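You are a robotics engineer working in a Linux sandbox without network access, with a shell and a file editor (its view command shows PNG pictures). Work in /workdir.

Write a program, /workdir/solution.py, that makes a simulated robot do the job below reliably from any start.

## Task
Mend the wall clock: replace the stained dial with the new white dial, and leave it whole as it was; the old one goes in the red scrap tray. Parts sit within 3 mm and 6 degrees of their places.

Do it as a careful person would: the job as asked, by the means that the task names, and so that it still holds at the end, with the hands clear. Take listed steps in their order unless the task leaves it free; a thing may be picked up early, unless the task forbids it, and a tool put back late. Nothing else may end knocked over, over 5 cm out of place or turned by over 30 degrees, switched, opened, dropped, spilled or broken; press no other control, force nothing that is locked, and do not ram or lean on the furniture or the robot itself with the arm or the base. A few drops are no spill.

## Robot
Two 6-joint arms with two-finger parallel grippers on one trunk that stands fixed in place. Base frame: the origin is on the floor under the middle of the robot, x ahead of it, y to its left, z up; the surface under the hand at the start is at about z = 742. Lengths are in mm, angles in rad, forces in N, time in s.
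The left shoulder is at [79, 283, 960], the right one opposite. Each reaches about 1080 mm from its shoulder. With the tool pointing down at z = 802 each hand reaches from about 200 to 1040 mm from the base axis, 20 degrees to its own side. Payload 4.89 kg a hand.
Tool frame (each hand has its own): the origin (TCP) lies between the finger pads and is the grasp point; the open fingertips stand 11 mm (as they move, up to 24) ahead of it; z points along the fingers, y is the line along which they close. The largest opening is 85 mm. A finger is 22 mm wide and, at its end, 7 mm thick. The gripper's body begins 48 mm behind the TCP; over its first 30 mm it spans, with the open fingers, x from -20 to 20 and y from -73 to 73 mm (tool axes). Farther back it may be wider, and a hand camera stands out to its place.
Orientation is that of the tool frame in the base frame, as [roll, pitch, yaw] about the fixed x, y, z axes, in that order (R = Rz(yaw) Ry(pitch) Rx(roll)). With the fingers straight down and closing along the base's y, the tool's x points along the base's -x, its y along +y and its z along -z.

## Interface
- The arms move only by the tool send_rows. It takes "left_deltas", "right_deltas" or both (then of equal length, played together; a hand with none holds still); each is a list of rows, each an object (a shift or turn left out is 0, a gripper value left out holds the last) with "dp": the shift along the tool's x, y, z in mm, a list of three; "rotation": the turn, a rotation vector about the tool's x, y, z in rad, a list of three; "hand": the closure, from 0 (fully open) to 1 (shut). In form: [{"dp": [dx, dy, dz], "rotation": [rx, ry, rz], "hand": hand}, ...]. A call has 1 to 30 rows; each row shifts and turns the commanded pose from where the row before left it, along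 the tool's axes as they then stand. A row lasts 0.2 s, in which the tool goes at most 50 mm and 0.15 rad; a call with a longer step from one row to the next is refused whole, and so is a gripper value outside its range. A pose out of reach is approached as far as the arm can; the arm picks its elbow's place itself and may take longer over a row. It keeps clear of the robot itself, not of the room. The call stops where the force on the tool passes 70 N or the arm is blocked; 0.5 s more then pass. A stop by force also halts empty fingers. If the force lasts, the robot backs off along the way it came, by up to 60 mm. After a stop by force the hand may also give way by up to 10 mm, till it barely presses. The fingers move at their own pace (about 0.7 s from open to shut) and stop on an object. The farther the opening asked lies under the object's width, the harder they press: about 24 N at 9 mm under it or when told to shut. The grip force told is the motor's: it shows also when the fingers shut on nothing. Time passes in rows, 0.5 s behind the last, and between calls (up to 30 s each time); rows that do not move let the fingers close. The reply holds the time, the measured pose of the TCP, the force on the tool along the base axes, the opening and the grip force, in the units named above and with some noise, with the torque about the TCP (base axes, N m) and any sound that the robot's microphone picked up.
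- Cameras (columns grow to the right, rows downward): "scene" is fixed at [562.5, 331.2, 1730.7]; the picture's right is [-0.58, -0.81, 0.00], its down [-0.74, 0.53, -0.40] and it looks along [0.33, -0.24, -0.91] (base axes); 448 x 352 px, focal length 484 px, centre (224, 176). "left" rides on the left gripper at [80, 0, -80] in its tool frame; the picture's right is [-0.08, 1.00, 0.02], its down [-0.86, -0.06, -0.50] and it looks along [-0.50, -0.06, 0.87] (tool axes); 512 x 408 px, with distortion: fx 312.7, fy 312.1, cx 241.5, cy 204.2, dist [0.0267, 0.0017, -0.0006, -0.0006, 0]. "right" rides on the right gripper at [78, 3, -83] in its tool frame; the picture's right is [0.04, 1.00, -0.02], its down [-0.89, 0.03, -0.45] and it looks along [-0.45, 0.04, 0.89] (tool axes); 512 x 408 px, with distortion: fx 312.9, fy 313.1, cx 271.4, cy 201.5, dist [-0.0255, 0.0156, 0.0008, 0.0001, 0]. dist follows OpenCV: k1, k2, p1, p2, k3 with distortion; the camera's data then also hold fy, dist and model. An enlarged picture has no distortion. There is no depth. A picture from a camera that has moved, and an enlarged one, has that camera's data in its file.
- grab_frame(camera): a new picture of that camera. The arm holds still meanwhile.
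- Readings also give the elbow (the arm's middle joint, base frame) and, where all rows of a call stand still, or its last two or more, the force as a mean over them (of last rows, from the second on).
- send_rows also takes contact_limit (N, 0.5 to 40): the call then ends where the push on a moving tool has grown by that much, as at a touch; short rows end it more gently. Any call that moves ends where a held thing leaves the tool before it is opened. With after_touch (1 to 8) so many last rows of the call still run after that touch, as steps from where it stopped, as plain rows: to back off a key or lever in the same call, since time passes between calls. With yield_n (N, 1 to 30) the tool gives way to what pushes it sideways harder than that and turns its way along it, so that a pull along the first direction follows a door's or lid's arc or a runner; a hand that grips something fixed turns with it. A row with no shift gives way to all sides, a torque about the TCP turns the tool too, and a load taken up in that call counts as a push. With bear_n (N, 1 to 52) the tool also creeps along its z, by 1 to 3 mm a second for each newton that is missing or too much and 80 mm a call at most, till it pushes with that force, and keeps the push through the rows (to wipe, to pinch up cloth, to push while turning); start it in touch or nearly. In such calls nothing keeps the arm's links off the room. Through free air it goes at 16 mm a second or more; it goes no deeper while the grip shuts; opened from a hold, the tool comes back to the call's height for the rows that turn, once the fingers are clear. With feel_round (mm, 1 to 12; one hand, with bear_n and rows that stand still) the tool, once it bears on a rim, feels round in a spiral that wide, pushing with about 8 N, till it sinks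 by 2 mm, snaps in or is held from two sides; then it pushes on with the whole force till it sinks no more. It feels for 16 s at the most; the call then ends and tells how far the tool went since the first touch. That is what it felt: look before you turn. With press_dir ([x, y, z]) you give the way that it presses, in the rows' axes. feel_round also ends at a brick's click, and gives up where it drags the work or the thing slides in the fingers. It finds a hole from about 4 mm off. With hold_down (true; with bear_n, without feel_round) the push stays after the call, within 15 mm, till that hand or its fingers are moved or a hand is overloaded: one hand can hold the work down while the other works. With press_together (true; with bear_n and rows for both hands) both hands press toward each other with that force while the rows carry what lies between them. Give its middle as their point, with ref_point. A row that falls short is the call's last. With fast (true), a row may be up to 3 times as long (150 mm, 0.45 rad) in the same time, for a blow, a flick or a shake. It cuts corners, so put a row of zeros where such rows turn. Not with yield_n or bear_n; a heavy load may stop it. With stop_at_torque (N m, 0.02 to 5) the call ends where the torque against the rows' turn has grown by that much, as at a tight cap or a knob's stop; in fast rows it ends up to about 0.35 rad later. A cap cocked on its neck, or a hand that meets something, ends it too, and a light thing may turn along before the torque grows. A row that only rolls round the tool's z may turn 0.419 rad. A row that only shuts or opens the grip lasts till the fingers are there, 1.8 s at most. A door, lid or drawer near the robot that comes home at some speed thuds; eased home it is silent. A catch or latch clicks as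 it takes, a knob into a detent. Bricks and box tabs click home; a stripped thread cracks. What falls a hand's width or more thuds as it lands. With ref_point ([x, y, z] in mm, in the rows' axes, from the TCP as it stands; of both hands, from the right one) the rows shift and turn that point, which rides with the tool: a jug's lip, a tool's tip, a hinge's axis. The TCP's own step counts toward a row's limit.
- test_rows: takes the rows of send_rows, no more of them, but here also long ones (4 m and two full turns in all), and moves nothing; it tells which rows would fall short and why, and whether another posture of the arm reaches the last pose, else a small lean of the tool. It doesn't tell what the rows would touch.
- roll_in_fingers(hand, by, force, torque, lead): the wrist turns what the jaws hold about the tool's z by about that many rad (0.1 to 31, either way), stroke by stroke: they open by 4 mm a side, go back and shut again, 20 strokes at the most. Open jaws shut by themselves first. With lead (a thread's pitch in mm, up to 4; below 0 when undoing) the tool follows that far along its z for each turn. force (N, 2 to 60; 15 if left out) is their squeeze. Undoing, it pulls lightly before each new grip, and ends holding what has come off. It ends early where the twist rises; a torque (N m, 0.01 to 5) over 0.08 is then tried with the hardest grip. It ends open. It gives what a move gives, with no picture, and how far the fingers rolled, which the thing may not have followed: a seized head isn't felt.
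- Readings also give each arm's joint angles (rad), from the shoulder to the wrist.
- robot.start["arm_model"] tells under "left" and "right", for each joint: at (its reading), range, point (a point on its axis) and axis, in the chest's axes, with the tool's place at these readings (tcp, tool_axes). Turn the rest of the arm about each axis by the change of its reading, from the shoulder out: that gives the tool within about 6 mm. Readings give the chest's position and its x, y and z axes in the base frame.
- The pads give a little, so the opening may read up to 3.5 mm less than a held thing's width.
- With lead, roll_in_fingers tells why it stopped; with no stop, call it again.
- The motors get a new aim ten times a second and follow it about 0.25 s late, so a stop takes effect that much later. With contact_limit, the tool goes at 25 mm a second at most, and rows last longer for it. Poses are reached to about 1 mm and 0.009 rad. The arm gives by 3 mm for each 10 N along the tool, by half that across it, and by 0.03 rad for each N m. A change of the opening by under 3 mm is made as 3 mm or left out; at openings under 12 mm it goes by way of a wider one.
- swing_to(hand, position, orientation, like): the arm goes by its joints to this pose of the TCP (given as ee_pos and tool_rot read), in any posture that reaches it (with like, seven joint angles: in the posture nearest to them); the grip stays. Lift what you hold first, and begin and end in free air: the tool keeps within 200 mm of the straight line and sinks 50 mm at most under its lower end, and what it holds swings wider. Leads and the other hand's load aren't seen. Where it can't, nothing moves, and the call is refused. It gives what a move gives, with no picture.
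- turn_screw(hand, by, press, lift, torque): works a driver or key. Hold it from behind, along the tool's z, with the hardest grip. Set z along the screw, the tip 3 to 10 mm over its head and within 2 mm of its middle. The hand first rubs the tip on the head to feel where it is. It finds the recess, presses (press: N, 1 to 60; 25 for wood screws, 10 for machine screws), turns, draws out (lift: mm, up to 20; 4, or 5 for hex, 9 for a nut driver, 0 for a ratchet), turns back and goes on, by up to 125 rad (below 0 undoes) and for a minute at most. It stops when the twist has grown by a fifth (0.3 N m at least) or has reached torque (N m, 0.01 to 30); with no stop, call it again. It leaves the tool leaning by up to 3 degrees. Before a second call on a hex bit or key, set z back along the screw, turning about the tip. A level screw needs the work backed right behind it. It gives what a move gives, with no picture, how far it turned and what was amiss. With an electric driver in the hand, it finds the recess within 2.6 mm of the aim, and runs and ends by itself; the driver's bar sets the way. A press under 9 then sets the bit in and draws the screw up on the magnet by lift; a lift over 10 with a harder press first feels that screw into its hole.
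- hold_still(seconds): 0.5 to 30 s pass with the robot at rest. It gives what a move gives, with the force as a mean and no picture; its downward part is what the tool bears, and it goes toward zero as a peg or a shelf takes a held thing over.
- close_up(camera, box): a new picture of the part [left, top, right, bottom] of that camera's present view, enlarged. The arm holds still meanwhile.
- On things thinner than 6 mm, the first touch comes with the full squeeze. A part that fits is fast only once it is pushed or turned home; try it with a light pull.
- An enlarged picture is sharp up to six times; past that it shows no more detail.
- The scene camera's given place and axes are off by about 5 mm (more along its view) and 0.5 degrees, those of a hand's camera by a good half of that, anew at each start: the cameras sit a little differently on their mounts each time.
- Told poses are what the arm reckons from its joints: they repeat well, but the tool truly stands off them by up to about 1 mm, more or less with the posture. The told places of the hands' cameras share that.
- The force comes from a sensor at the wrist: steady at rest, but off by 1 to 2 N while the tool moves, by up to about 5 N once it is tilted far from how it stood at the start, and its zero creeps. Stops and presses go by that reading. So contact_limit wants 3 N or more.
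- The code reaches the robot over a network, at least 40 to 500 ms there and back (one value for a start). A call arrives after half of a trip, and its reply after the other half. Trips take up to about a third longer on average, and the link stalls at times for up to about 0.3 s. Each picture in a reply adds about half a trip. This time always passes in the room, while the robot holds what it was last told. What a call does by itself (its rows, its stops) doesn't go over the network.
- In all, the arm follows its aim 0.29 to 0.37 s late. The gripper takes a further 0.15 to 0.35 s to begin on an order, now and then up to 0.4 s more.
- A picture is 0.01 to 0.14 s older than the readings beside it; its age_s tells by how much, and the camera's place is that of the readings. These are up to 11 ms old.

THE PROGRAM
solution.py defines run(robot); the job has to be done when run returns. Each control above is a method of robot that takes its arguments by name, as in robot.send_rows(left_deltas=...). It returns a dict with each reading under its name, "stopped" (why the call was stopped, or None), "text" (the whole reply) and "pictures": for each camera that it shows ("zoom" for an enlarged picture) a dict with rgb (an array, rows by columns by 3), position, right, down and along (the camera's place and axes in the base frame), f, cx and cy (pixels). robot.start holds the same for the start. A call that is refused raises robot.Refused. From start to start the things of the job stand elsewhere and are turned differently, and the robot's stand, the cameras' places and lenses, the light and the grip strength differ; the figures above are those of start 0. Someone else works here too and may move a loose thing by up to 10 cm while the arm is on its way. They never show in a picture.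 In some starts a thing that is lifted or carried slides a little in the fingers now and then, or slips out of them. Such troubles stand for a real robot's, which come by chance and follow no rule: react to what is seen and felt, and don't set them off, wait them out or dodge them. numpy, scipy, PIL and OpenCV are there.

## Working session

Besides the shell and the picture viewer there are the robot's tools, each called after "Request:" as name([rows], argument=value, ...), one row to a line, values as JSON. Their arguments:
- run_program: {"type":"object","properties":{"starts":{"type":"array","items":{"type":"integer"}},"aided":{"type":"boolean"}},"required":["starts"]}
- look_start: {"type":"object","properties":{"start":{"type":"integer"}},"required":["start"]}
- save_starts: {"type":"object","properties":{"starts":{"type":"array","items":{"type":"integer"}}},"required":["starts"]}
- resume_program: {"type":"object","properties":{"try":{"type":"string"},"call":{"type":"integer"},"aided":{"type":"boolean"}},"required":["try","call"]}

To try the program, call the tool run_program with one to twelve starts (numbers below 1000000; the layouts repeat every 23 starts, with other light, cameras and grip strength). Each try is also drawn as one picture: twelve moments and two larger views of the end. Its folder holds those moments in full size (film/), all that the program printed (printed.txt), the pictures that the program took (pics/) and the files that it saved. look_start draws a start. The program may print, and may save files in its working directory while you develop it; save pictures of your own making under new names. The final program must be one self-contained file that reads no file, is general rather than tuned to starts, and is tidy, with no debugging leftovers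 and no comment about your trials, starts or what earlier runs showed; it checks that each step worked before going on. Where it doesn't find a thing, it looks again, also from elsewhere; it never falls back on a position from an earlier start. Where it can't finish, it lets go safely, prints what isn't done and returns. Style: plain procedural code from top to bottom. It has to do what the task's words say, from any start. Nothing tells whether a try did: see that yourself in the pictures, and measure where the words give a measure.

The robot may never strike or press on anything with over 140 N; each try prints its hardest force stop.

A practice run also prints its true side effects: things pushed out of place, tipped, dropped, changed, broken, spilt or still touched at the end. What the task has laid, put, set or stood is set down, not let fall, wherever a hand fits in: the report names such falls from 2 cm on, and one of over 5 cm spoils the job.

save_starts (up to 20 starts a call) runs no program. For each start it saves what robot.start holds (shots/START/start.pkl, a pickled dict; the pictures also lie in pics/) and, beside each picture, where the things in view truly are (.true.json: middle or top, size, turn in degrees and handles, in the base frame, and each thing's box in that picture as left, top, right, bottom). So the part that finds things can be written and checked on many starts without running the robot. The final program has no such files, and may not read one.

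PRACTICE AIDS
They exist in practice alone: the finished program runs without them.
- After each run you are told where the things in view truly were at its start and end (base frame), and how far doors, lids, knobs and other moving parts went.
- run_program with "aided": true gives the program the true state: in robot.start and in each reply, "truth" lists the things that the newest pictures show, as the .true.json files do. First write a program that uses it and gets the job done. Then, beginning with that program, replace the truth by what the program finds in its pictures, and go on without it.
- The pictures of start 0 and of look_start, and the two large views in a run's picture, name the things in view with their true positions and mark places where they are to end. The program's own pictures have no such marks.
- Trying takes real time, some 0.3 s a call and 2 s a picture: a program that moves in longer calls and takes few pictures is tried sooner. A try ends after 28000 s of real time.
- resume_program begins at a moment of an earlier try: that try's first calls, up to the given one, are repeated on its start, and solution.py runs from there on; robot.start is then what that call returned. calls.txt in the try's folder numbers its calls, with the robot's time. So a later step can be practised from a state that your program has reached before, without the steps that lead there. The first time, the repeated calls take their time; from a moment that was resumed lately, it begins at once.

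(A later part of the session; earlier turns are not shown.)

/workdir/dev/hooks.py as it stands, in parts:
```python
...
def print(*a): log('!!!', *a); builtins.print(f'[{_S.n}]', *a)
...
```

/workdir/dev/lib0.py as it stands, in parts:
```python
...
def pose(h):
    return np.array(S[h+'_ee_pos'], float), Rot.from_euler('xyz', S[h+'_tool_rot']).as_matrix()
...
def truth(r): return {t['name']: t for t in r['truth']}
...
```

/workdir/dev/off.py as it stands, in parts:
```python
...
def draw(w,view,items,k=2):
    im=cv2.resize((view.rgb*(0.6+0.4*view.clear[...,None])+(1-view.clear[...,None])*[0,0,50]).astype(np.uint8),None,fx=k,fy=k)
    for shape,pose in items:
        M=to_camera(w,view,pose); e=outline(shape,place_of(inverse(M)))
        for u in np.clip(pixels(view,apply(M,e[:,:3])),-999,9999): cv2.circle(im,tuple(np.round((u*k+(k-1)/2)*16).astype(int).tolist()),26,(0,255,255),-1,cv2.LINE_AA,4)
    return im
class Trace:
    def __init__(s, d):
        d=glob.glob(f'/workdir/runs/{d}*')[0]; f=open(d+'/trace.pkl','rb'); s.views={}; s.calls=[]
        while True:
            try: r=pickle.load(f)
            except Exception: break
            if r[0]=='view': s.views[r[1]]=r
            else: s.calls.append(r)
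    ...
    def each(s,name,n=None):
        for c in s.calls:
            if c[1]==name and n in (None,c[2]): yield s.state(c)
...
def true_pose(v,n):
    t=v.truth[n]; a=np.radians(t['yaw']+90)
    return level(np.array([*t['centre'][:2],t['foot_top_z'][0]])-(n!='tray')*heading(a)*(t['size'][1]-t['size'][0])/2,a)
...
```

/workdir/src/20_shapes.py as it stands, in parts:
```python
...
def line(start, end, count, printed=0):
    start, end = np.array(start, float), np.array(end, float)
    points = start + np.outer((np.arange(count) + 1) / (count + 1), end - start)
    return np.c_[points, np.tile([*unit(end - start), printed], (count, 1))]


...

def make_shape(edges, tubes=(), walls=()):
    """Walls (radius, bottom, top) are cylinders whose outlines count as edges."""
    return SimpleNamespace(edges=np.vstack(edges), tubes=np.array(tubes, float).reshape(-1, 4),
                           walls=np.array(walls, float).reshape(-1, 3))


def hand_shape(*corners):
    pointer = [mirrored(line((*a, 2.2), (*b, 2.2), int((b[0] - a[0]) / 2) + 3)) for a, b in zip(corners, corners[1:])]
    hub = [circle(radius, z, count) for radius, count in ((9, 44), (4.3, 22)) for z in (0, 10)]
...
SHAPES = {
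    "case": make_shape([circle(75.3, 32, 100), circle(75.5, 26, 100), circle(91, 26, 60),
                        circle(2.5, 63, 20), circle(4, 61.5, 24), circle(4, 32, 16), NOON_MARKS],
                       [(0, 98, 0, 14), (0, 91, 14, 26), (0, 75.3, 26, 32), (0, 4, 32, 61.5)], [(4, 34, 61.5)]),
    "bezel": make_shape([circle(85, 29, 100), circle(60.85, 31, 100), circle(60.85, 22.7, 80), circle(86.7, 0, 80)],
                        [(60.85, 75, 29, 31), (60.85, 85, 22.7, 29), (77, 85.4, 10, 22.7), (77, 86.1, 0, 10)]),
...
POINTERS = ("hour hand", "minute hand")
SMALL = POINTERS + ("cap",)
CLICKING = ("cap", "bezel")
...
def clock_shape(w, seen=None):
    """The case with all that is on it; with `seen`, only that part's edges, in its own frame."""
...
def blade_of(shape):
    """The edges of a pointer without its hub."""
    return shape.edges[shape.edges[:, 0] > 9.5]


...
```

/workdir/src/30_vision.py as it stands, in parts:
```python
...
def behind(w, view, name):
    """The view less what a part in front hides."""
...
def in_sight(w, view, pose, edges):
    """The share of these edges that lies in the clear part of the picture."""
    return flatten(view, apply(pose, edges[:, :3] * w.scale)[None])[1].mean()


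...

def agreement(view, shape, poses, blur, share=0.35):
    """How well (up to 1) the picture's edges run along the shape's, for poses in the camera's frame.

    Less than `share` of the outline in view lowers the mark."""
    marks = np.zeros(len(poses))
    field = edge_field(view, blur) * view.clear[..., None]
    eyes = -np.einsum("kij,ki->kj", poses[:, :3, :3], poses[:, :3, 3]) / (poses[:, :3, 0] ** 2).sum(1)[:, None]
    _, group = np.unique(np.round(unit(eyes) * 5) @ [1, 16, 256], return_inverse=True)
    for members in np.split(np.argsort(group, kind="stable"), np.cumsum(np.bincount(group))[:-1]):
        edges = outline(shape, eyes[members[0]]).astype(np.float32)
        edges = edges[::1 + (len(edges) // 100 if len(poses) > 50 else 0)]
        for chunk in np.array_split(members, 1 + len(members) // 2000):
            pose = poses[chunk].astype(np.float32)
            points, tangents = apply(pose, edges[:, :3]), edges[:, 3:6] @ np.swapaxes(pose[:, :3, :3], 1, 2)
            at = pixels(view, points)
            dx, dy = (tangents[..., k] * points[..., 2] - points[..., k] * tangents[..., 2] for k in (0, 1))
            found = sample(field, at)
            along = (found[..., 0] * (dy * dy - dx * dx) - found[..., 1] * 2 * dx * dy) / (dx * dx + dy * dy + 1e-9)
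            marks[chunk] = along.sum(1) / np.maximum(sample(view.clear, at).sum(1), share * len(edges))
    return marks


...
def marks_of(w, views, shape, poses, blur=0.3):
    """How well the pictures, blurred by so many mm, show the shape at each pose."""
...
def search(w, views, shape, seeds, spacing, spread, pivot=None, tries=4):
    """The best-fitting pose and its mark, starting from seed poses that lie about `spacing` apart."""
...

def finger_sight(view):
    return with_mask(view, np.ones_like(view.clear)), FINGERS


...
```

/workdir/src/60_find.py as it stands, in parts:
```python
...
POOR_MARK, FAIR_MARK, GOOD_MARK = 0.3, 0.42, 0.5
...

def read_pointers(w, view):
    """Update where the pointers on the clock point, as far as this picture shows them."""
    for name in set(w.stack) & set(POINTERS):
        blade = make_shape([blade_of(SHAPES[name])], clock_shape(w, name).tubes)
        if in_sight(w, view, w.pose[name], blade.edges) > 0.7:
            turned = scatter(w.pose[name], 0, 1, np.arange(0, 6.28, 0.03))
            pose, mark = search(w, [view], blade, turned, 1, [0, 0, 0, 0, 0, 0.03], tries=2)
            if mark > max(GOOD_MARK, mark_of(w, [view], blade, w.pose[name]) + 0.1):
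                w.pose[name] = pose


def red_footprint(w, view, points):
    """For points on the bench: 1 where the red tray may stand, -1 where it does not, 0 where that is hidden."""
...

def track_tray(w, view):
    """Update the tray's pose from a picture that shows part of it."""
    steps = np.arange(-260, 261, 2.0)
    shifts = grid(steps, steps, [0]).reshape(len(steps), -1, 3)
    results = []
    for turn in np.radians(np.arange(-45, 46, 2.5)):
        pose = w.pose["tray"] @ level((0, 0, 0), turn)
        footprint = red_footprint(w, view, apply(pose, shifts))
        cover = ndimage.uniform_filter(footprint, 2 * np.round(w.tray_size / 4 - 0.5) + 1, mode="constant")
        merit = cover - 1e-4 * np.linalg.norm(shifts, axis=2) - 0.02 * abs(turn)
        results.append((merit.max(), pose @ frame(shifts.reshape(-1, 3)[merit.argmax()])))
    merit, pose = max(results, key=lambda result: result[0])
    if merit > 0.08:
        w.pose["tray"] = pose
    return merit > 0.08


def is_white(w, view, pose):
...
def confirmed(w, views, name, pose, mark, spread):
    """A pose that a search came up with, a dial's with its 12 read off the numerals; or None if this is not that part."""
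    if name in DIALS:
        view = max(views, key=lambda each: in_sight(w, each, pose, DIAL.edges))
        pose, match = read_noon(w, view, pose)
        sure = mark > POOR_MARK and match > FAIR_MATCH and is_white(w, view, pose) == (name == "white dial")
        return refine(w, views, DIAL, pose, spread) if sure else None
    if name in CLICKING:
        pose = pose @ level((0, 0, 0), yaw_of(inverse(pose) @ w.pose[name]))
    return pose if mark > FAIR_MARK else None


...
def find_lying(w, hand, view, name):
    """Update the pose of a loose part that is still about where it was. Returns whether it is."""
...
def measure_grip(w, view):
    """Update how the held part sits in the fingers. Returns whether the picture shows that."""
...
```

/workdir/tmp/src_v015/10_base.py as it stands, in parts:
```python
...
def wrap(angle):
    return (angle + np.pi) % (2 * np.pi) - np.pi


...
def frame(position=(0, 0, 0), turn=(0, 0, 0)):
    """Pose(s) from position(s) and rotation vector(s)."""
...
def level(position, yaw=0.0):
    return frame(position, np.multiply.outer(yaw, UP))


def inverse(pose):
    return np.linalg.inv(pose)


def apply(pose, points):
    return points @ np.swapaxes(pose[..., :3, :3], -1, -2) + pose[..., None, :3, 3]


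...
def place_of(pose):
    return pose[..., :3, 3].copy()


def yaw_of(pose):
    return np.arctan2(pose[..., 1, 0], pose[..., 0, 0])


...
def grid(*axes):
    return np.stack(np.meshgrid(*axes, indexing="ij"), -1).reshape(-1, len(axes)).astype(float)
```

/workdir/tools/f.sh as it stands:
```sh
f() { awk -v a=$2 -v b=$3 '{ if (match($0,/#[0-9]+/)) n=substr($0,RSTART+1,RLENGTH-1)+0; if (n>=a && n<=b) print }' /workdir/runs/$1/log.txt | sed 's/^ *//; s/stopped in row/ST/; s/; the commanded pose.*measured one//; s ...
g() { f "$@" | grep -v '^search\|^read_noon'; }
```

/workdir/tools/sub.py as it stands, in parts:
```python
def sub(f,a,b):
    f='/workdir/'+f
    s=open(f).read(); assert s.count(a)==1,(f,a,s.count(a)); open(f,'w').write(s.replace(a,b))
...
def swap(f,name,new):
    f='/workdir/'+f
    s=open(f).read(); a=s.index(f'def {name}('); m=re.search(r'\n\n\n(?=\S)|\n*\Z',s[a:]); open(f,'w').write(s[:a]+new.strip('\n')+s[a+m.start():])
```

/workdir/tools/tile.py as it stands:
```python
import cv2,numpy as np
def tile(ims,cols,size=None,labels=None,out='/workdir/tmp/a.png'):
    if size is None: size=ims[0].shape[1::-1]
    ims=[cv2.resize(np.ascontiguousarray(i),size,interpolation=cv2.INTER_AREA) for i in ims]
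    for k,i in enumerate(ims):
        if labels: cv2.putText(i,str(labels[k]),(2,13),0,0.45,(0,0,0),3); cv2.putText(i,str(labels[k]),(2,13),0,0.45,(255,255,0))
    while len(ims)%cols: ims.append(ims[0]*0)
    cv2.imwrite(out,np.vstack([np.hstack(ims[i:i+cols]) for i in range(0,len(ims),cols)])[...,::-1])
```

```bash
cd /workdir && for d in runs/015_start* runs/016_start*; do echo "== $d"; awk '/-- pull_off/{on=1; prev=""} on&&/#[0-9]+ /{ if ($0 ~ /pop/) {print prev; print $0; on=0} else if ($0 !~ /bear_n/) prev=$0 }' $d/log.txt | sed 's/^ *//; s/, /,/g; s/p=\[[^]]*\]//; s/\] \[[0-9.,-]*\]/]/' | cut -c1-110 | tail -2; done; . tools/f.sh; g 016_start10 160 172 | cut -c1-200
```

```text
== runs/015_start0
#60 t=125 l 4r   F=[2.9,-0.4,-3.8] gap=16.3/24 otherF=[-3.2,-1.8,19.9]  
#61 t=126 l 4r   F=[1.1,0.4,-1.2] gap=16.3/23 otherF=[-0.6,-2.3,19.3]  ['heard: pop']
== runs/015_start10
#64 t=134 l 4r   F=[6.5,-0.2,-19.6] gap=15.0/22 otherF=[-10.2,-6.2,53.1]  
#65 t=136 l 4r   F=[0.4,-0.1,0.5] gap=15.0/22 otherF=[-8.3,-5.6,52.4]  ['heard: pop']
== runs/015_start11
#61 t=133 l 4r   F=[3.0,-0.3,-14.0] gap=15.7/45 otherF=[-4.3,-4.0,21.2]  
#63 t=139 l 4r   F=[0.2,-0.6,-0.1] gap=15.7/46 otherF=[-9.4,-6.0,51.6]  ['heard: pop']
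== runs/015_start2
#63 t=152 r 4r   F=[6.2,1.5,-13.8] gap=15.5/42 otherF=[-2.6,1.5,20.4]  
#64 t=156 l 12r {'bear_n': 52,'hold_down': True}  F=[-9.8,2.5,52.2] gap=0.0/32  ['heard: pop']
== runs/015_start3
#61 t=131 l 4r   F=[5.3,-0.1,-10.9] gap=15.2/42 otherF=[-3.0,-2.5,21.2]  
#62 t=133 l 4r   F=[0.1,0.2,-0.1] gap=15.2/42 otherF=[-3.9,-3.6,19.5]  ['heard: pop']
== runs/015_start4
#76 t=153 l 4r   F=[6.2,-5.0,-40.5] gap=16.8/42 otherF=[-14.1,-5.3,54.9]  
#77 t=156 l 4r   F=[0.0,0.2,-0.2] gap=16.8/42 otherF=[-10.5,-2.6,52.2]  ['heard: pop']
== runs/015_start5
#64 t=149 l 4r   F=[4.4,1.0,-7.4] gap=14.7/78 otherF=[-2.7,-1.5,20.9]  
#65 t=151 l 4r   F=[-0.3,0.0,-0.2] gap=14.7/77 otherF=[-2.3,-1.4,20.4]  ['heard: pop']
== runs/015_start6
#55 t=110 r 13r {'contact_limit': 4}  F=[0.8,2.0,-0.2] gap=0.0/12 stopped in row 8 (right hand): the force on 
#57 t=115 l 4r   F=[0.5,0.1,-0.6] gap=15.5/22 otherF=[-2.1,1.0,19.7]  ['heard: pop']
== runs/015_start7
#66 t=139 l 4r   F=[4.5,0.9,-8.0] gap=17.3/74 otherF=[-2.0,-3.3,20.9]  
#67 t=141 l 4r   F=[0.2,0.3,-0.9] gap=17.3/75 otherF=[-0.3,-2.5,20.0]  ['heard: pop']
== runs/015_start8
#31 t=63 l 4r   F=[2.1,0.0,-2.5] gap=28.4/60 otherF=[-3.5,-2.4,19.8]  
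#32 t=65 l 4r   F=[0.2,0.1,-1.4] gap=28.4/60 otherF=[-2.5,-2.1,19.2]  ['heard: pop']
== runs/015_start9
#66 t=139 l 4r   F=[9.4,0.5,-28.6] gap=15.5/93 otherF=[-11.3,-8.4,53.6]  
#67 t=142 l 4r   F=[0.0,-0.1,0.0] gap=15.5/93 otherF=[-7.6,-6.0,50.9]  ['heard: pop']
== runs/016_start1
#60 t=135 l 8r   F=[8.4,-0.8,-33.8] gap=16.4/55 otherF=[-15.5,-4.4,53.5]  
#62 t=140 l 10r   F=[0.4,0.1,0.0] gap=16.4/54 stopped in row 5 (right hand): the force on the tool passed its 
== runs/016_start10
#58 t=124 l 6r   F=[4.6,0.5,-14.9] gap=15.0/22 otherF=[-7.3,-4.4,25.9]  
#60 t=130 l 8r   F=[-0.2,-0.6,0.4] gap=15.0/22 otherF=[-10.4,-7.3,51.2]  ['heard: pop']
== runs/016_start2
#59 t=142 l 13r {'contact_limit': 4}  F=[1.3,0.5,1.5] gap=0.0/32 stopped in row 8 (left hand): the force on th
#61 t=148 r 6r   F=[0.5,0.7,0.0] gap=15.5/42 otherF=[-3.4,1.6,23.8]  ['heard: pop']
== runs/016_start3
#57 t=127 r 13r {'contact_limit': 4}  F=[-0.3,-1.9,0.1] gap=0.0/32 stopped in row 7 (right hand): the force on
#59 t=133 l 6r   F=[0.1,-0.3,-0.2] gap=15.2/42 otherF=[-3.4,-1.0,24.6]  ['heard: pop']
== runs/016_start6
#58 t=114 r 13r {'contact_limit': 4}  F=[1.0,2.3,0.0] gap=0.0/12 stopped in row 8 (right hand): the force on t
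#60 t=119 l 6r   F=[-0.4,-0.1,-0.1] gap=15.5/22 otherF=[-4.4,0.5,26.0]  ['heard: pop']
== runs/016_start8
#56 t=121 r 13r {'contact_limit': 4}  F=[1.3,-1.0,0.8] gap=0.0/50 stopped in row 7 (right hand): the force on 
#58 t=127 l 6r   F=[0.0,-0.1,0.1] gap=16.7/60 otherF=[-4.6,-2.6,24.9]  ['heard: pop']
#160 t=304 l 3r p=[615.9,403.3,813.1] F=[-0.2,-0.6,-0.5] gap=17.3/22 
#161 t=306 l 9r p=[720.0,252.7,847.7] F=[-0.5,-1.0,-0.4] gap=17.3/22 
measure_grip True hour hand at [719.64 253.42 822.94] yaw -39.5 tilt 2.7 ERR [ 0. -1.14 -0.06] yaw 35.5 truetilt 0 intool [ 0.43 -0.39 24.86]
read_clock_turn True case at [720.72 253.66 738.44] yaw 15.0 tilt 0.0 ERR [ 0.24 -0.72 0.44] yaw 0.0 truetilt 0
track_clock True case at [720.72 253.66 738.44] yaw 15.0 tilt 0.0 ERR [ 0.24 -0.72 0.44] yaw 0.0 truetilt 0
#164 t=309 l 7r p=[719.6,253.0,847.4] F=[0.1,-0.8,-0.3] gap=17.3/22 
measure_grip True hour hand at [720.95 254.07 823.09] yaw -64.3 tilt 1.0 ERR [ 0.29 -0.06 1.09] yaw 46.7 truetilt 3 intool [ 0.89 -0.3 24.34]
read_clock_turn True case at [720.7 253.69 738.44] yaw 15.1 tilt 0.0 ERR [ 0.23 -0.68 0.44] yaw 0.1 truetilt 0
track_clock True case at [720.7 253.69 738.44] yaw 15.1 tilt 0.0 ERR [ 0.22 -0.69 0.44] yaw 0.1 truetilt 0
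#167 t=311 l 3r p=[719.3,253.2,845.9] F=[-0.1,-0.7,0.1] gap=17.3/22 
measure_grip True hour hand at [719.88 253.35 821.53] yaw -70.6 tilt 0.6 ERR [ 0.18 -0.8 0.53] yaw 50.4 truetilt 2 intool [ 0.77 -0.28 24.52]
read_clock_turn True case at [720.57 253.61 738.44] yaw 15.1 tilt 0.0 ERR [ 0.09 -0.77 0.44] yaw 0.1 truetilt 0
track_clock True case at [720.57 253.61 738.44] yaw 15.1 tilt 0.0 ERR [ 0.09 -0.77 0.44] yaw 0.1 truetilt 0
!!! Setback: the fingers reach below the hour hand
-- set_down
-- line_up
#170 t=315 l 10r p=[603.0,403.7,808.6] F=[0.1,-1.0,0.3] gap=17.3/21 
measure_grip True hour hand at [603.56 403.64 783.59] yaw -69.4 tilt 0.9 ERR [-0.14 -0.51 0.59] yaw 51.6 truetilt 2 intool [ 0.36 -0.2 24.97]
```

```bash
cd /workdir && . tools/f.sh; f 016_start10 88 200 | grep -v '^#\|read_clock\|read_noon\|track_clock' | cut -c1-200; cd dev; cat > r2.py <<'E'
from off import *
T=Trace('016_start10'); ims=[]
for w,v in T.each('measure_grip'):
    if w.held=='hour hand' and len(ims)<6:
        p0=v.tool@inverse(w.grip); measure_grip(w,v); ims.append(draw(w,v,[(SHAPES[w.held],w.pose[w.held])]))
tile(ims,3,(512,408))
E
python3 r2.py
```

```text
search v25 n=339 mark 0.80
search v26 n=1 mark 0.85
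find_lying True minute hand at [891.87 331.63 737.84] yaw 14.3 tilt 0.0 ERR [ 0.73 -1.17 -1.16] yaw 0.3 truetilt 0
===== hour hand -> bench (call 92,t=186.6)
plan_move left -> bench [616. 404. 738.44] grip [-0. -0. 25.48] lean 0.00
search v27 n=13 mark 0.68
search v27 n=210 mark 0.79
-- set_down
-- line_up
search v29 n=1 mark 0.86
search v29 n=5733 mark 0.86
measure_grip True hour hand at [615.61 403.95 784.33] yaw -74.2 tilt 0.6 ERR [ 0.19 -0.54 0.33] yaw -0.2 truetilt 0 intool [ 0.44 -0. 26.66]
search v30 n=339 mark 0.73
search v31 n=1 mark 0.85
find_lying True hour hand at [616.03 403.33 738.08] yaw -74.2 tilt 0.0 ERR [ 0.61 -1.17 -0.92] yaw -0.2 truetilt 0
===== stained dial -> tray (call 109,t=217.1)
plan_move left -> tray [740. 564.62 742.44] grip [-31.51 -54.57 27.91] lean 0.20
search v32 n=13 mark 0.69
-- set_down
-- line_up
search v33 n=1 mark 0.69
search v33 n=3213 mark 0.69
measure_grip True stained dial at [738.4 562.97 786.14] yaw 41.0 tilt 1.1 ERR [ 0.8 -0.08 1.14] yaw -0.0 truetilt 1 intool [ 0.85 55.84 40.75]
track_tray True tray at [734. 548. 738.44] yaw 90.0 tilt 0.0 ERR [-3. -5. 0.44] yaw 89.0 truetilt 0
search v34 n=1 mark 0.69
search v34 n=3213 mark 0.69
measure_grip True stained dial at [733.42 557.9 786.94] yaw 40.0 tilt 0.5 ERR [ 0.87 -0.2 0.94] yaw -0.0 truetilt 0 intool [ 0.86 55.83 40.64]
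track_tray True tray at [734. 548. 738.44] yaw 90.0 tilt 0.0 ERR [-3. -5. 0.44] yaw 89.0 truetilt 0
search v35 n=113 mark 0.63
find_lying True stained dial at [733.5 558.08 742.67] yaw 39.9 tilt 0.0 ERR [-0.06 -0.03 -0.33] yaw -0.1 truetilt 0
===== white dial -> clock (call 129,t=253.6)
plan_move left -> clock [721.45 253.74 768.99] grip [54.57 31.51 27.91] lean 0.19
search v36 n=113 mark 0.72
find_lying True white dial at [976.85 70.81 738.48] yaw 127.5 tilt 0.0 ERR [ 0.08 -0.64 0.48] yaw -0.5 truetilt 0
-- mount
-- line_up
search v37 n=1 mark 0.75
search v37 n=3213 mark 0.75
measure_grip True white dial at [976.65 70.79 758.81] yaw 127.2 tilt 0.5 ERR [-0.06 -0.62 -0.19] yaw 0.2 truetilt 0 intool [ 0.56 -56.07 39.05]
search v38 n=1 mark 0.74
search v38 n=3213 mark 0.74
measure_grip True white dial at [701.3 173.5 821.93] yaw 15.9 tilt 0.3 ERR [-0.37 -0.26 0.93] yaw -0.1 truetilt 1 intool [ 0.55 -56.04 39.29]
search v38 n=13 mark 0.76
search v39 n=140 mark 0.73
search v40 n=1 mark 0.75
search v40 n=3213 mark 0.74
measure_grip True white dial at [720.71 253.45 821.76] yaw 15.5 tilt 0.5 ERR [ 0.05 -0.39 -0.24] yaw 0.5 truetilt 0 intool [ 0.55 -56.04 39.35]
search v40 n=13 mark 0.71
lower_to_seat True over -0.2
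search v42 n=13 mark 0.71
search v42 n=13 mark 0.69
inspect white dial at [720.48 254.24 769.14] yaw 15.0 tilt 0.1 ERR [-0.17 -0.6 0.14] yaw 0.0 truetilt 0
===== hour hand -> clock (call 151,t=290.3)
plan_move left -> clock [720.56 253.99 771.85] grip [-0. -0. 25.48] lean 0.00
search v43 n=339 mark 0.75
search v44 n=1 mark 0.84
find_lying True hour hand at [615.94 403.56 738.23] yaw -74.2 tilt 0.0 ERR [ 0.52 -0.94 -0.77] yaw -0.2 truetilt 0
-- mount
-- line_up
search v46 n=1 mark 0.85
search v46 n=5733 mark 0.87
measure_grip True hour hand at [719.64 253.42 822.94] yaw -39.5 tilt 2.7 ERR [ 0. -1.14 -0.06] yaw 35.5 truetilt 0 intool [ 0.43 -0.39 24.86]
search v45 n=13 mark 0.72
search v48 n=1 mark 0.85
search v48 n=5733 mark 0.89
measure_grip True hour hand at [720.95 254.07 823.09] yaw -64.3 tilt 1.0 ERR [ 0.29 -0.06 1.09] yaw 46.7 truetilt 3 intool [ 0.89 -0.3 24.34]
search v47 n=13 mark 0.72
search v50 n=1 mark 0.79
search v50 n=5733 mark 0.81
measure_grip True hour hand at [719.88 253.35 821.53] yaw -70.6 tilt 0.6 ERR [ 0.18 -0.8 0.53] yaw 50.4 truetilt 2 intool [ 0.77 -0.28 24.52]
search v49 n=13 mark 0.72
!!! Setback: the fingers reach below the hour hand
-- set_down
-- line_up
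search v52 n=1 mark 0.84
search v52 n=5733 mark 0.84
measure_grip True hour hand at [603.56 403.64 783.59] yaw -69.4 tilt 0.9 ERR [-0.14 -0.51 0.59] yaw 51.6 truetilt 2 intool [ 0.36 -0.2 24.97]
search v53 n=339 mark 0.53
search v54 n=1 mark 0.60
find_lying True hour hand at [603.75 404.14 738.44] yaw -71.9 tilt 0.0 ERR [-0.33 -0.77 -0.56] yaw 51.1 truetilt 0
===== hour hand -> clock (call 179,t=326.7)
plan_move left -> clock [720.57 253.61 771.85] grip [-0. -0. 25.48] lean 0.00
search v55 n=339 mark 0.57
search v56 n=1 mark 0.64
find_lying True hour hand at [603.88 404.3 738.51] yaw -91.0 tilt 0.0 ERR [-0.2 -0.6 -0.49] yaw 32.0 truetilt 0
plan_move left -> clock [720.57 253.61 771.85] grip [-0. -0. 25.48] lean 0.00
search v57 n=339 mark 0.54
search v58 n=1 mark 0.61
find_lying True hour hand at [604.02 404.08 738.62] yaw -89.0 tilt 0.0 ERR [-0.07 -0.82 -0.38] yaw 34.0 truetilt 0
-- mount
-- line_up
search v60 n=1 mark 0.59
search v60 n=5733 mark 0.91
measure_grip True hour hand at [720.78 253.94 823.03] yaw -106.9 tilt 1.3 ERR [-0.02 -0.49 1.03] yaw 0.1 truetilt 1 intool [ 0.44 0.18 25.74]
search v59 n=13 mark 0.73
search v62 n=1 mark 0.82
search v62 n=5733 mark 0.82
measure_grip True hour hand at [721.08 253.37 822.53] yaw -75.2 tilt 0.1 ERR [ 0.22 -0.24 0.53] yaw 0.8 truetilt 1 intool [ 0.28 0.16 25.94]
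search v61 n=13 mark 0.70
lower_to_seat True over 0.1
```

View /workdir/tmp/a.png

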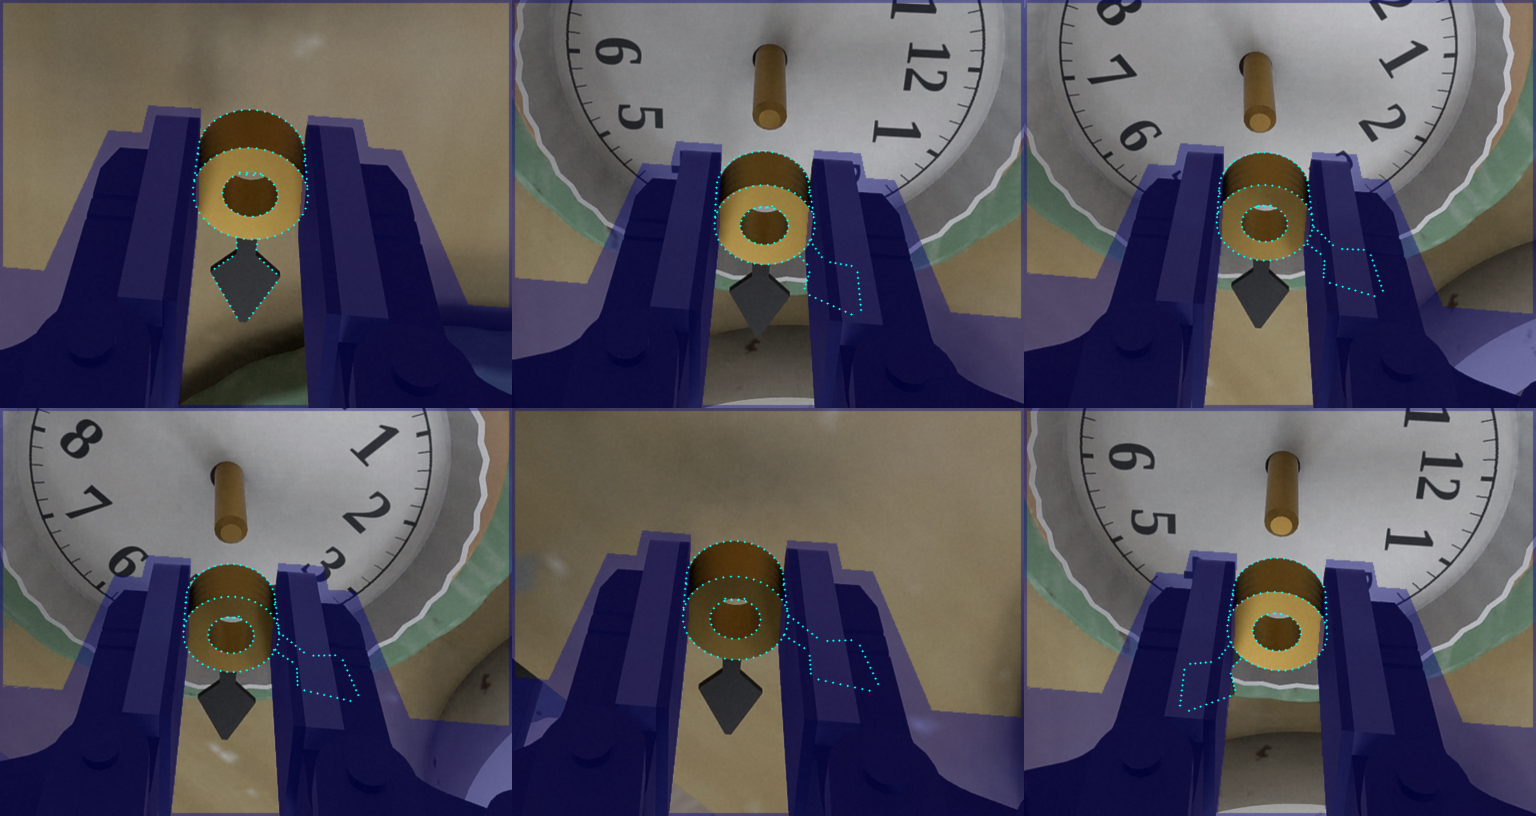

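```bash
cd /workdir
cat tools/sub.py; cp -r src tmp/src_v016; python3 - <<'E'
import sys; sys.path.insert(0,'tools')
from sub import *
f='src/20_shapes.py'
swap(f,'make_shape','''def make_shape(edges, tubes=(), walls=()):
    """Walls (radius, bottom, top) are cylinders whose outlines count as edges.

    A small shape has to be nearly all in view to match well; of a large one a share will do."""
    edges = np.vstack(edges)
    return SimpleNamespace(edges=edges, tubes=np.array(tubes, float).reshape(-1, 4),
                           walls=np.array(walls, float).reshape(-1, 3), share=0.9 if edges[:, 0].max() < 60 else 0.35)
''')
f='src/30_vision.py'
sub(f,'''def agreement(view, shape, poses, blur, share=0.35):
    """How well (up to 1) the picture's edges run along the shape's, for poses in the camera's frame.

    Less than `share` of the outline in view lowers the mark."""''','''def agreement(view, shape, poses, blur):
    """How well (up to 1) the picture's edges run along the shape's, for poses in the camera's frame."""''')
sub(f,'share * len(edges))','shape.share * len(edges))')
sub(f,'''def finger_sight(view):''','''def read_blade(w, views, shape, pose):
    """A pointer's pose turned about its hub till its blade fits, and the blade's mark."""
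    turned = pose @ level((0, 0, 0), np.arange(0, 6.28, 0.03))
    return search(w, views, make_shape([blade_of(shape)], shape.tubes), turned, 1, [0, 0, 0, 0, 0, 0.03], tries=2)


def finger_sight(view):''')
E
cd dev; cat > r3.py <<'E'
from off import *
import off
def fix(w):
    for k,v in dict(clock_known=True,dice=np.random.default_rng(0),fitted=[],setbacks=0,lost=None).items():
        if not hasattr(w,k): setattr(w,k,v)
    return w
_c=off.confirmed; out=[]
def confirmed(w,views,name,pose,mark,spread):
    if name in POINTERS:
        p,m=read_blade(w,views,SHAPES[name],pose)
        bl=make_shape([blade_of(SHAPES[name])],SHAPES[name].tubes)
        fm=marks_of(w,views,bl,p@level((0,0,0),np.arange(0.3,5.98,0.02))).max()
        oth=[n for n in POINTERS if n!=name][0]; om=read_blade(w,views,SHAPES[oth],pose)[1]
        v=views[0]; tp=true_pose(v,name) if name in v.truth else p
        out.append(f"{name[0]}{mark:.2f}/{m:.2f}/{fm:.2f}/{om:.2f}/{np.degrees(wrap(yaw_of(pose)-yaw_of(tp))):.0f},{np.degrees(wrap(yaw_of(p)-yaw_of(tp))):.0f}")
    elif name=='cap': out.append(f"c{mark:.2f}")
    return _c(w,views,name,pose,mark,spread)
off.confirmed=confirmed
for run in sys.argv[1:]:
    T=Trace(run+'/'); out.clear()
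    for w,v in T.each('measure_grip'):
        if w.held in SMALL: off.measure_grip(fix(w),v)
    out.append('\n    ')
    for w,h,v,n,*_ in T.each('find_lying'):
        if n in SMALL: off.find_lying(fix(w),h,v,n)
    print(run[3:],*out)
E
sed -i "s#glob.glob(f'/workdir/runs/{d}\*')\[0\]#'/workdir/runs/'+d#" off.py; (python3 r3.py 015_start{0,4,5,7,9,11} > ../tmp/o1 2>&1 & python3 r3.py 016_start{1,2,3,6,10} > ../tmp/o2 2>&1; wait); cat ../tmp/o1 ../tmp/o2
```

```text
def sub(f,a,b):
    f='/workdir/'+f
    s=open(f).read(); assert s.count(a)==1,(f,a,s.count(a)); open(f,'w').write(s.replace(a,b))
import re
def swap(f,name,new):
    f='/workdir/'+f
    s=open(f).read(); a=s.index(f'def {name}('); m=re.search(r'\n\n\n(?=\S)|\n*\Z',s[a:]); open(f,'w').write(s[:a]+new.strip('\n')+s[a+m.start():])
_start0 c0.60 m0.77/0.94/0.12/0.10/0,0 h0.76/0.79/0.06/0.21/-0,-0 h0.77/0.78/0.31/0.20/0,0 m0.72/0.89/0.16/0.19/-0,-0 c0.63 
     c0.89 m0.88/0.97/0.06/0.25/0,0 h0.86/0.80/0.01/0.13/0,0 h0.86/0.79/0.04/0.12/0,0 m0.90/0.97/0.07/0.19/0,0 c0.85
_start4 c0.67 m0.74/0.98/0.13/0.14/0,0 h0.77/0.94/0.05/0.17/0,0 h0.73/0.84/0.28/0.19/0,0 m0.69/0.89/0.23/0.15/0,0 c0.57 
     c0.88 m0.82/0.91/0.08/0.19/-0,-0 h0.86/0.85/0.03/0.10/-0,-0 h0.87/0.87/0.04/0.12/-0,-0 m0.83/0.92/0.09/0.19/-0,-0 c0.83
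_start5 c0.60 m0.74/0.97/0.12/0.13/0,0 h0.73/0.92/0.06/0.20/0,0 h0.71/0.82/0.31/0.15/0,0 m0.69/0.88/0.17/0.14/-0,-0 c0.61 
     c0.91 m0.83/0.90/0.06/0.18/-0,-0 h0.83/0.88/0.04/0.13/0,0 h0.84/0.88/0.10/0.12/0,0 m0.84/0.91/0.07/0.18/-0,-0 c0.85
_start7 c0.58 m0.75/0.94/0.14/0.10/-1,-1 h0.71/0.73/0.16/0.12/0,0 h0.73/0.79/0.30/0.16/-0,-0 m0.66/0.88/0.14/0.22/-0,-0 c0.57 
     c0.88 m0.86/0.91/0.04/0.11/-1,-1 h0.83/0.78/0.09/0.09/0,0 h0.83/0.78/0.04/0.13/0,0 m0.84/0.89/0.04/0.09/-1,-1 c0.86
_start9 c0.57 m0.74/0.98/0.12/0.10/-0,-0 h0.77/0.76/0.08/0.16/0,0 h0.74/0.79/0.29/0.16/-0,-0 m0.66/0.88/0.15/0.18/0,0 c0.53 
     c0.85 m0.81/0.87/0.11/0.16/-1,-1 h0.85/0.77/0.02/0.13/-0,-0 h0.85/0.80/0.03/0.11/-0,-0 m0.83/0.87/0.08/0.18/-1,-1 c0.81
_start11 c0.60 m0.77/0.93/0.15/0.11/-0,-0 h0.75/0.86/0.11/0.26/-1,-1 h0.75/0.85/0.30/0.28/0,0 m0.72/0.89/0.16/0.20/-0,-0 c0.58 
     c0.89 m0.88/0.93/0.08/0.14/-0,-0 h0.85/0.81/0.20/0.18/-0,-0 h0.87/0.82/0.21/0.19/-0,-0 m0.90/0.96/0.07/0.17/-0,-0 c0.79
_start1 c0.60 m0.74/0.97/0.15/0.15/0,0 h0.75/0.85/0.05/0.16/0,0 h0.75/0.83/0.21/0.18/0,0 m0.66/0.87/0.15/0.19/0,0 c0.55 
     c0.86 m0.82/0.88/0.06/0.14/0,0 h0.85/0.81/0.07/0.12/-0,-0 h0.84/0.79/0.10/0.10/-0,-0 m0.83/0.88/0.06/0.15/0,0 c0.85
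_start2 c0.63 m0.73/0.99/0.12/0.12/-0,-0 h0.74/0.85/0.06/0.23/0,0 h0.71/0.78/0.25/0.22/-0,-0 m0.70/0.91/0.15/0.16/0,0 c0.55 
     c0.80 m0.85/0.91/0.06/0.17/-0,-0 h0.85/0.87/0.07/0.15/-0,-0 h0.86/0.88/0.09/0.12/-0,-0 m0.84/0.90/0.05/0.17/-0,-0 c0.81
_start3 c0.58 m0.79/0.97/0.12/0.10/-0,-0 h0.74/0.77/0.07/0.13/-0,-0 h0.75/0.83/0.23/0.19/-0,-0 m0.68/0.86/0.22/0.16/-0,-0 c0.60 
     c0.84 m0.86/0.93/0.08/0.13/-1,-1 h0.86/0.78/0.07/0.13/0,0 h0.86/0.77/0.07/0.12/0,0 m0.85/0.92/0.08/0.16/-1,-1 c0.80
_start6 c0.62 m0.72/0.90/0.12/0.14/-0,-0 h0.76/0.84/0.09/0.16/-0,-0 h0.72/0.75/0.24/0.21/0,0 m0.68/0.90/0.16/0.18/0,0 c0.55 
     c0.87 m0.84/0.91/0.09/0.22/-0,-0 h0.85/0.84/0.03/0.17/-0,-0 h0.85/0.83/0.02/0.15/-0,-0 m0.83/0.91/0.11/0.23/-0,-0 c0.83
_start10 c0.58 m0.77/0.94/0.13/0.12/-0,-0 h0.77/0.82/0.07/0.23/-0,-0 h0.74/0.71/0.35/0.18/-0,-0 h0.52/0.81/0.26/0.09/32,1 h0.48/0.84/0.19/0.12/51,0 h0.49/0.88/0.06/0.21/52,0 h0.54/0.35/0.24/0.17/19,146 h0.51/0.22/0.23/0.12/1,-83 m0.70/0.87/0.16/0.24/0,0 c0.59 
     c0.88 m0.85/0.92/0.05/0.15/0,0 h0.85/0.82/0.10/0.14/-0,-0 h0.84/0.82/0.12/0.11/-0,-0 h0.60/0.86/0.03/0.11/51,0 h0.64/0.93/0.08/0.16/32,0 h0.61/0.90/0.09/0.18/34,0 m0.84/0.92/0.06/0.15/0,0 c0.79
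```

```bash
cd /workdir && python3 - <<'E'
import sys; sys.path.insert(0,'tools')
from sub import *
f='src/20_shapes.py'
swap(f,'make_shape','''def make_shape(edges, tubes=(), walls=(), share=0.35):
    """Walls (radius, bottom, top) are cylinders whose outlines count as edges; `share` of the edges has to be in view."""
    return SimpleNamespace(edges=np.vstack(edges), tubes=np.array(tubes, float).reshape(-1, 4),
                           walls=np.array(walls, float).reshape(-1, 3), share=share)
''')
f='src/30_vision.py'
sub(f,'''    turned = pose @ level((0, 0, 0), np.arange(0, 6.28, 0.03))
    return search(w, views, make_shape([blade_of(shape)], shape.tubes), turned, 1, [0, 0, 0, 0, 0, 0.03], tries=2)
''','''    blade = make_shape([blade_of(shape)], shape.tubes, share=0.7)
    return search(w, views, blade, pose @ level((0, 0, 0), np.arange(0, 6.28, 0.03)), 1, [0, 0, 0, 0, 0, 0.03], tries=2)
''')
f='src/60_find.py'
swap(f,'read_pointers','''def read_pointers(w, view):
    """Update where the pointers on the clock point, as far as this picture shows them."""
    for name in set(w.stack) & set(POINTERS):
        pose, mark = read_blade(w, [view], clock_shape(w, name), w.pose[name])
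        if mark > GOOD_MARK and in_sight(w, view, w.pose[name], blade_of(SHAPES[name])) > 0.7:
            w.pose[name] = pose
''')
sub(f,'''    if name in CLICKING:
        pose = pose @ level((0, 0, 0), yaw_of(inverse(pose) @ w.pose[name]))
    return pose if mark > FAIR_MARK else None
''','''    if name in POINTERS:
        pose, blade_mark = read_blade(w, views, SHAPES[name], pose)
        return pose if min(mark, blade_mark) > FAIR_MARK else None
    return pose @ level((0, 0, 0), yaw_of(inverse(pose) @ w.pose[name])) if mark > FAIR_MARK else None
''')
sub(f,'''"""A pose that a search came up with, a dial's with its 12 read off the numerals; or None if this is not that part."""''','''"""A pose that a search came up with, turned as the numerals or the blade show; or None if this is not that part."""''')
swap(f,'track_tray','''def track_tray(w, view):
    """Update the tray's pose from a picture that shows part of it. Returns whether it does."""
    view, steps = behind(w, view, "stained dial"), np.arange(-260, 261, 2.0)
    shifts = grid(steps, steps, [0]).reshape(len(steps), -1, 3)
    results = []
    for turn in np.radians(np.arange(-45, 46, 2.5)):
        pose = w.pose["tray"] @ level((0, 0, 0), turn)
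        footprint = red_footprint(w, view, apply(pose, shifts))
        red, other = (ndimage.uniform_filter(1.0 * (footprint == sign), 2 * np.round(w.tray_size / 4 - 0.5) + 1) for sign in (1, -1))
        merit = red - other - 1e-4 * np.linalg.norm(shifts, axis=2) - 0.02 * abs(turn)
        best = np.unravel_index(merit.argmax(), merit.shape)
        results.append((merit[best], red[best] > max(0.08, 5 * other[best]), pose @ frame(shifts[best]), red[best], other[best]))
    _, sure, pose, *w.dbg = max(results, key=lambda result: result[0])
    if sure:
        w.pose["tray"] = pose
    return sure
''')
E
cd dev; cat > r4.py <<'E'
from off import *
ims=[]
for run in sys.argv[1:]:
    T=Trace(run); k=0
    for w,v in T.each('track_tray'):
        k+=1
        if k>7: break
        p0=w.pose['tray']; r=track_tray(w,v); tp=true_pose(v,'tray') if 'tray' in v.truth else p0
        print(run,w.n,w.held,r,np.round(w.dbg,2),'before',(place_of(p0)-place_of(tp))[:2].round(0),'after',(place_of(w.pose['tray'])-place_of(tp))[:2].round(0),w.tray_size.round(0),v.truth.get('tray',{}).get('size'),round(w.scale,2))
        if k in (1,4) and len(ims)<9:
            a,b=w.tray_size/2/w.scale; c=[(a,b),(a,-b),(-a,-b),(-a,b),(a,b)]
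            sh=make_shape([line((*p,25/w.scale),(*q,25/w.scale),30) for p,q in zip(c,c[1:])])
            ims.append(draw(w,behind(w,v,'stained dial'),[(sh,w.pose['tray'])]))
tile(ims,3,(512,408))
E
python3 r4.py 016_start{1,2,3,8,10} 015_start{0,4,5,7,9,11}
```

```text
016_start1 144 stained dial True [0.15 0.01] before [-2.  5.] after [ 2. -1.] [172. 177.] [182.0, 174.0, 24.0] 1.03
016_start1 296 None True [0.34 0.06] before [ 2. -1.] after [-2.  1.] [172. 177.] [182.0, 174.0, 24.0] 1.03
016_start1 299 None True [0.37 0.03] before [ 2. -1.] after [-2.  1.] [172. 177.] [182.0, 174.0, 24.0] 1.03
016_start1 301 None False [0.34 0.07] before [ 2. -1.] after [ 2. -1.] [172. 177.] [182.0, 174.0, 24.0] 1.03
016_start1 303 None True [0.39 0.01] before [ 2. -1.] after [-2. -1.] [172. 177.] [182.0, 174.0, 24.0] 1.03
016_start1 306 None False [0.33 0.07] before [ 2. -1.] after [ 2. -1.] [172. 177.] [182.0, 174.0, 24.0] 1.03
016_start1 316 None True [0.36 0.04] before [ 2. -1.] after [-2.  1.] [172. 177.] [182.0, 174.0, 24.0] 1.03
016_start2 125 stained dial True [0.22 0.  ] before [ 1. -1.] after [-3. -2.] [175. 179.] [178.0, 183.0, 25.0] 0.97
016_start2 259 None True [0.45 0.  ] before [-3. -2.] after [-1. -0.] [175. 179.] [178.0, 183.0, 25.0] 0.97
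016_start2 262 None True [0.45 0.01] before [-3. -2.] after [-1. -0.] [175. 179.] [178.0, 183.0, 25.0] 0.97
016_start2 264 None True [0.49 0.  ] before [-3. -2.] after [-3. -2.] [175. 179.] [178.0, 183.0, 25.0] 0.97
016_start2 266 None True [0.44 0.  ] before [-3. -2.] after [-1. -2.] [175. 179.] [178.0, 183.0, 25.0] 0.97
016_start2 269 None True [0.43 0.01] before [-3. -2.] after [-1. -0.] [175. 179.] [178.0, 183.0, 25.0] 0.97
016_start2 279 None True [0.46 0.  ] before [-3. -2.] after [-1. -0.] [175. 179.] [178.0, 183.0, 25.0] 0.97
016_start3 123 stained dial True [0.3 0. ] before [-1.  1.] after [1. 1.] [193. 159.] [193.0, 160.0, 27.0] 0.97
016_start3 272 None True [0.45 0.01] before [1. 1.] after [1. 1.] [193. 159.] [193.0, 160.0, 27.0] 0.97
016_start3 275 None True [0.46 0.01] before [1. 1.] after [1. 1.] [193. 159.] [193.0, 160.0, 27.0] 0.97
016_start3 277 None True [0.44 0.04] before [1. 1.] after [1. 1.] [193. 159.] [193.0, 160.0, 27.0] 0.97
016_start3 279 None True [0.46 0.  ] before [1. 1.] after [1. 1.] [193. 159.] [193.0, 160.0, 27.0] 0.97
016_start3 282 None True [0.44 0.01] before [1. 1.] after [1. 1.] [193. 159.] [193.0, 160.0, 27.0] 0.97
016_start3 290 None True [0.45 0.02] before [1. 1.] after [1. 1.] [193. 159.] [193.0, 160.0, 27.0] 0.97
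016_start8 120 stained dial True [0.24 0.  ] before [ 0. -1.] after [-3. -3.] [175. 195.] [196.0, 179.0, 24.0] 1.06
016_start8 263 None True [0.39 0.01] before [-3. -3.] after [-2. -1.] [175. 195.] [196.0, 179.0, 24.0] 1.06
016_start8 266 None True [0.41 0.  ] before [-3. -3.] after [-2. -1.] [175. 195.] [196.0, 179.0, 24.0] 1.06
016_start8 268 None True [0.39 0.02] before [-3. -3.] after [-2.  1.] [175. 195.] [196.0, 179.0, 24.0] 1.06
016_start8 270 None True [0.4 0. ] before [-3. -3.] after [ 1. -3.] [175. 195.] [196.0, 179.0, 24.0] 1.06
016_start8 282 stained dial True [0.4 0. ] before [  23. -141.] after [-6. -4.] [175. 195.] [196.0, 179.0, 24.0] 1.06
016_start8 300 stained dial True [0.24 0.  ] before [-6. -4.] after [-2. -3.] [175. 195.] [196.0, 179.0, 24.0] 1.06
016_start10 121 stained dial True [0.36 0.  ] before [3. 1.] after [-3. -5.] [188. 160.] [195.0, 168.0, 26.0] 0.95
016_start10 123 stained dial True [0.31 0.  ] before [-3. -5.] after [-3. -5.] [188. 160.] [195.0, 168.0, 26.0] 0.95
016_start10 298 None True [0.47 0.  ] before [-3. -5.] after [-1.  1.] [188. 160.] [195.0, 168.0, 26.0] 0.95
016_start10 301 None True [0.47 0.  ] before [-3. -5.] after [-1. -1.] [188. 160.] [195.0, 168.0, 26.0] 0.95
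016_start10 303 None True [0.47 0.  ] before [-3. -5.] after [ 1. -1.] [188. 160.] [195.0, 168.0, 26.0] 0.95
016_start10 305 None True [0.46 0.  ] before [-3. -5.] after [-1. -1.] [188. 160.] [195.0, 168.0, 26.0] 0.95
016_start10 308 None True [0.46 0.01] before [-3. -5.] after [ 1. -1.] [188. 160.] [195.0, 168.0, 26.0] 0.95
015_start0 123 stained dial True [0.24 0.  ] before [0. 1.] after [2. 0.] [201. 165.] [198.0, 164.0, 26.0] 1.05
015_start4 137 stained dial True [0.26 0.  ] before [-1. -1.] after [-0.  1.] [199. 184.] [199.0, 184.0, 26.0] 1.07
015_start5 126 stained dial True [0.28 0.01] before [-2. -2.] after [-2. -2.] [189. 156.] [196.0, 162.0, 24.0] 0.94
015_start7 127 stained dial True [0.17 0.  ] before [-1. -0.] after [4. 1.] [178. 169.] [179.0, 171.0, 24.0] 1.08
015_start9 126 stained dial True [0.23 0.04] before [2. 0.] after [8. 1.] [157. 189.] [188.0, 158.0, 26.0] 1.01
015_start11 123 stained dial True [0.25 0.  ] before [-1. -1.] after [2. 0.] [184. 185.] [185.0, 184.0, 25.0] 1.0
```

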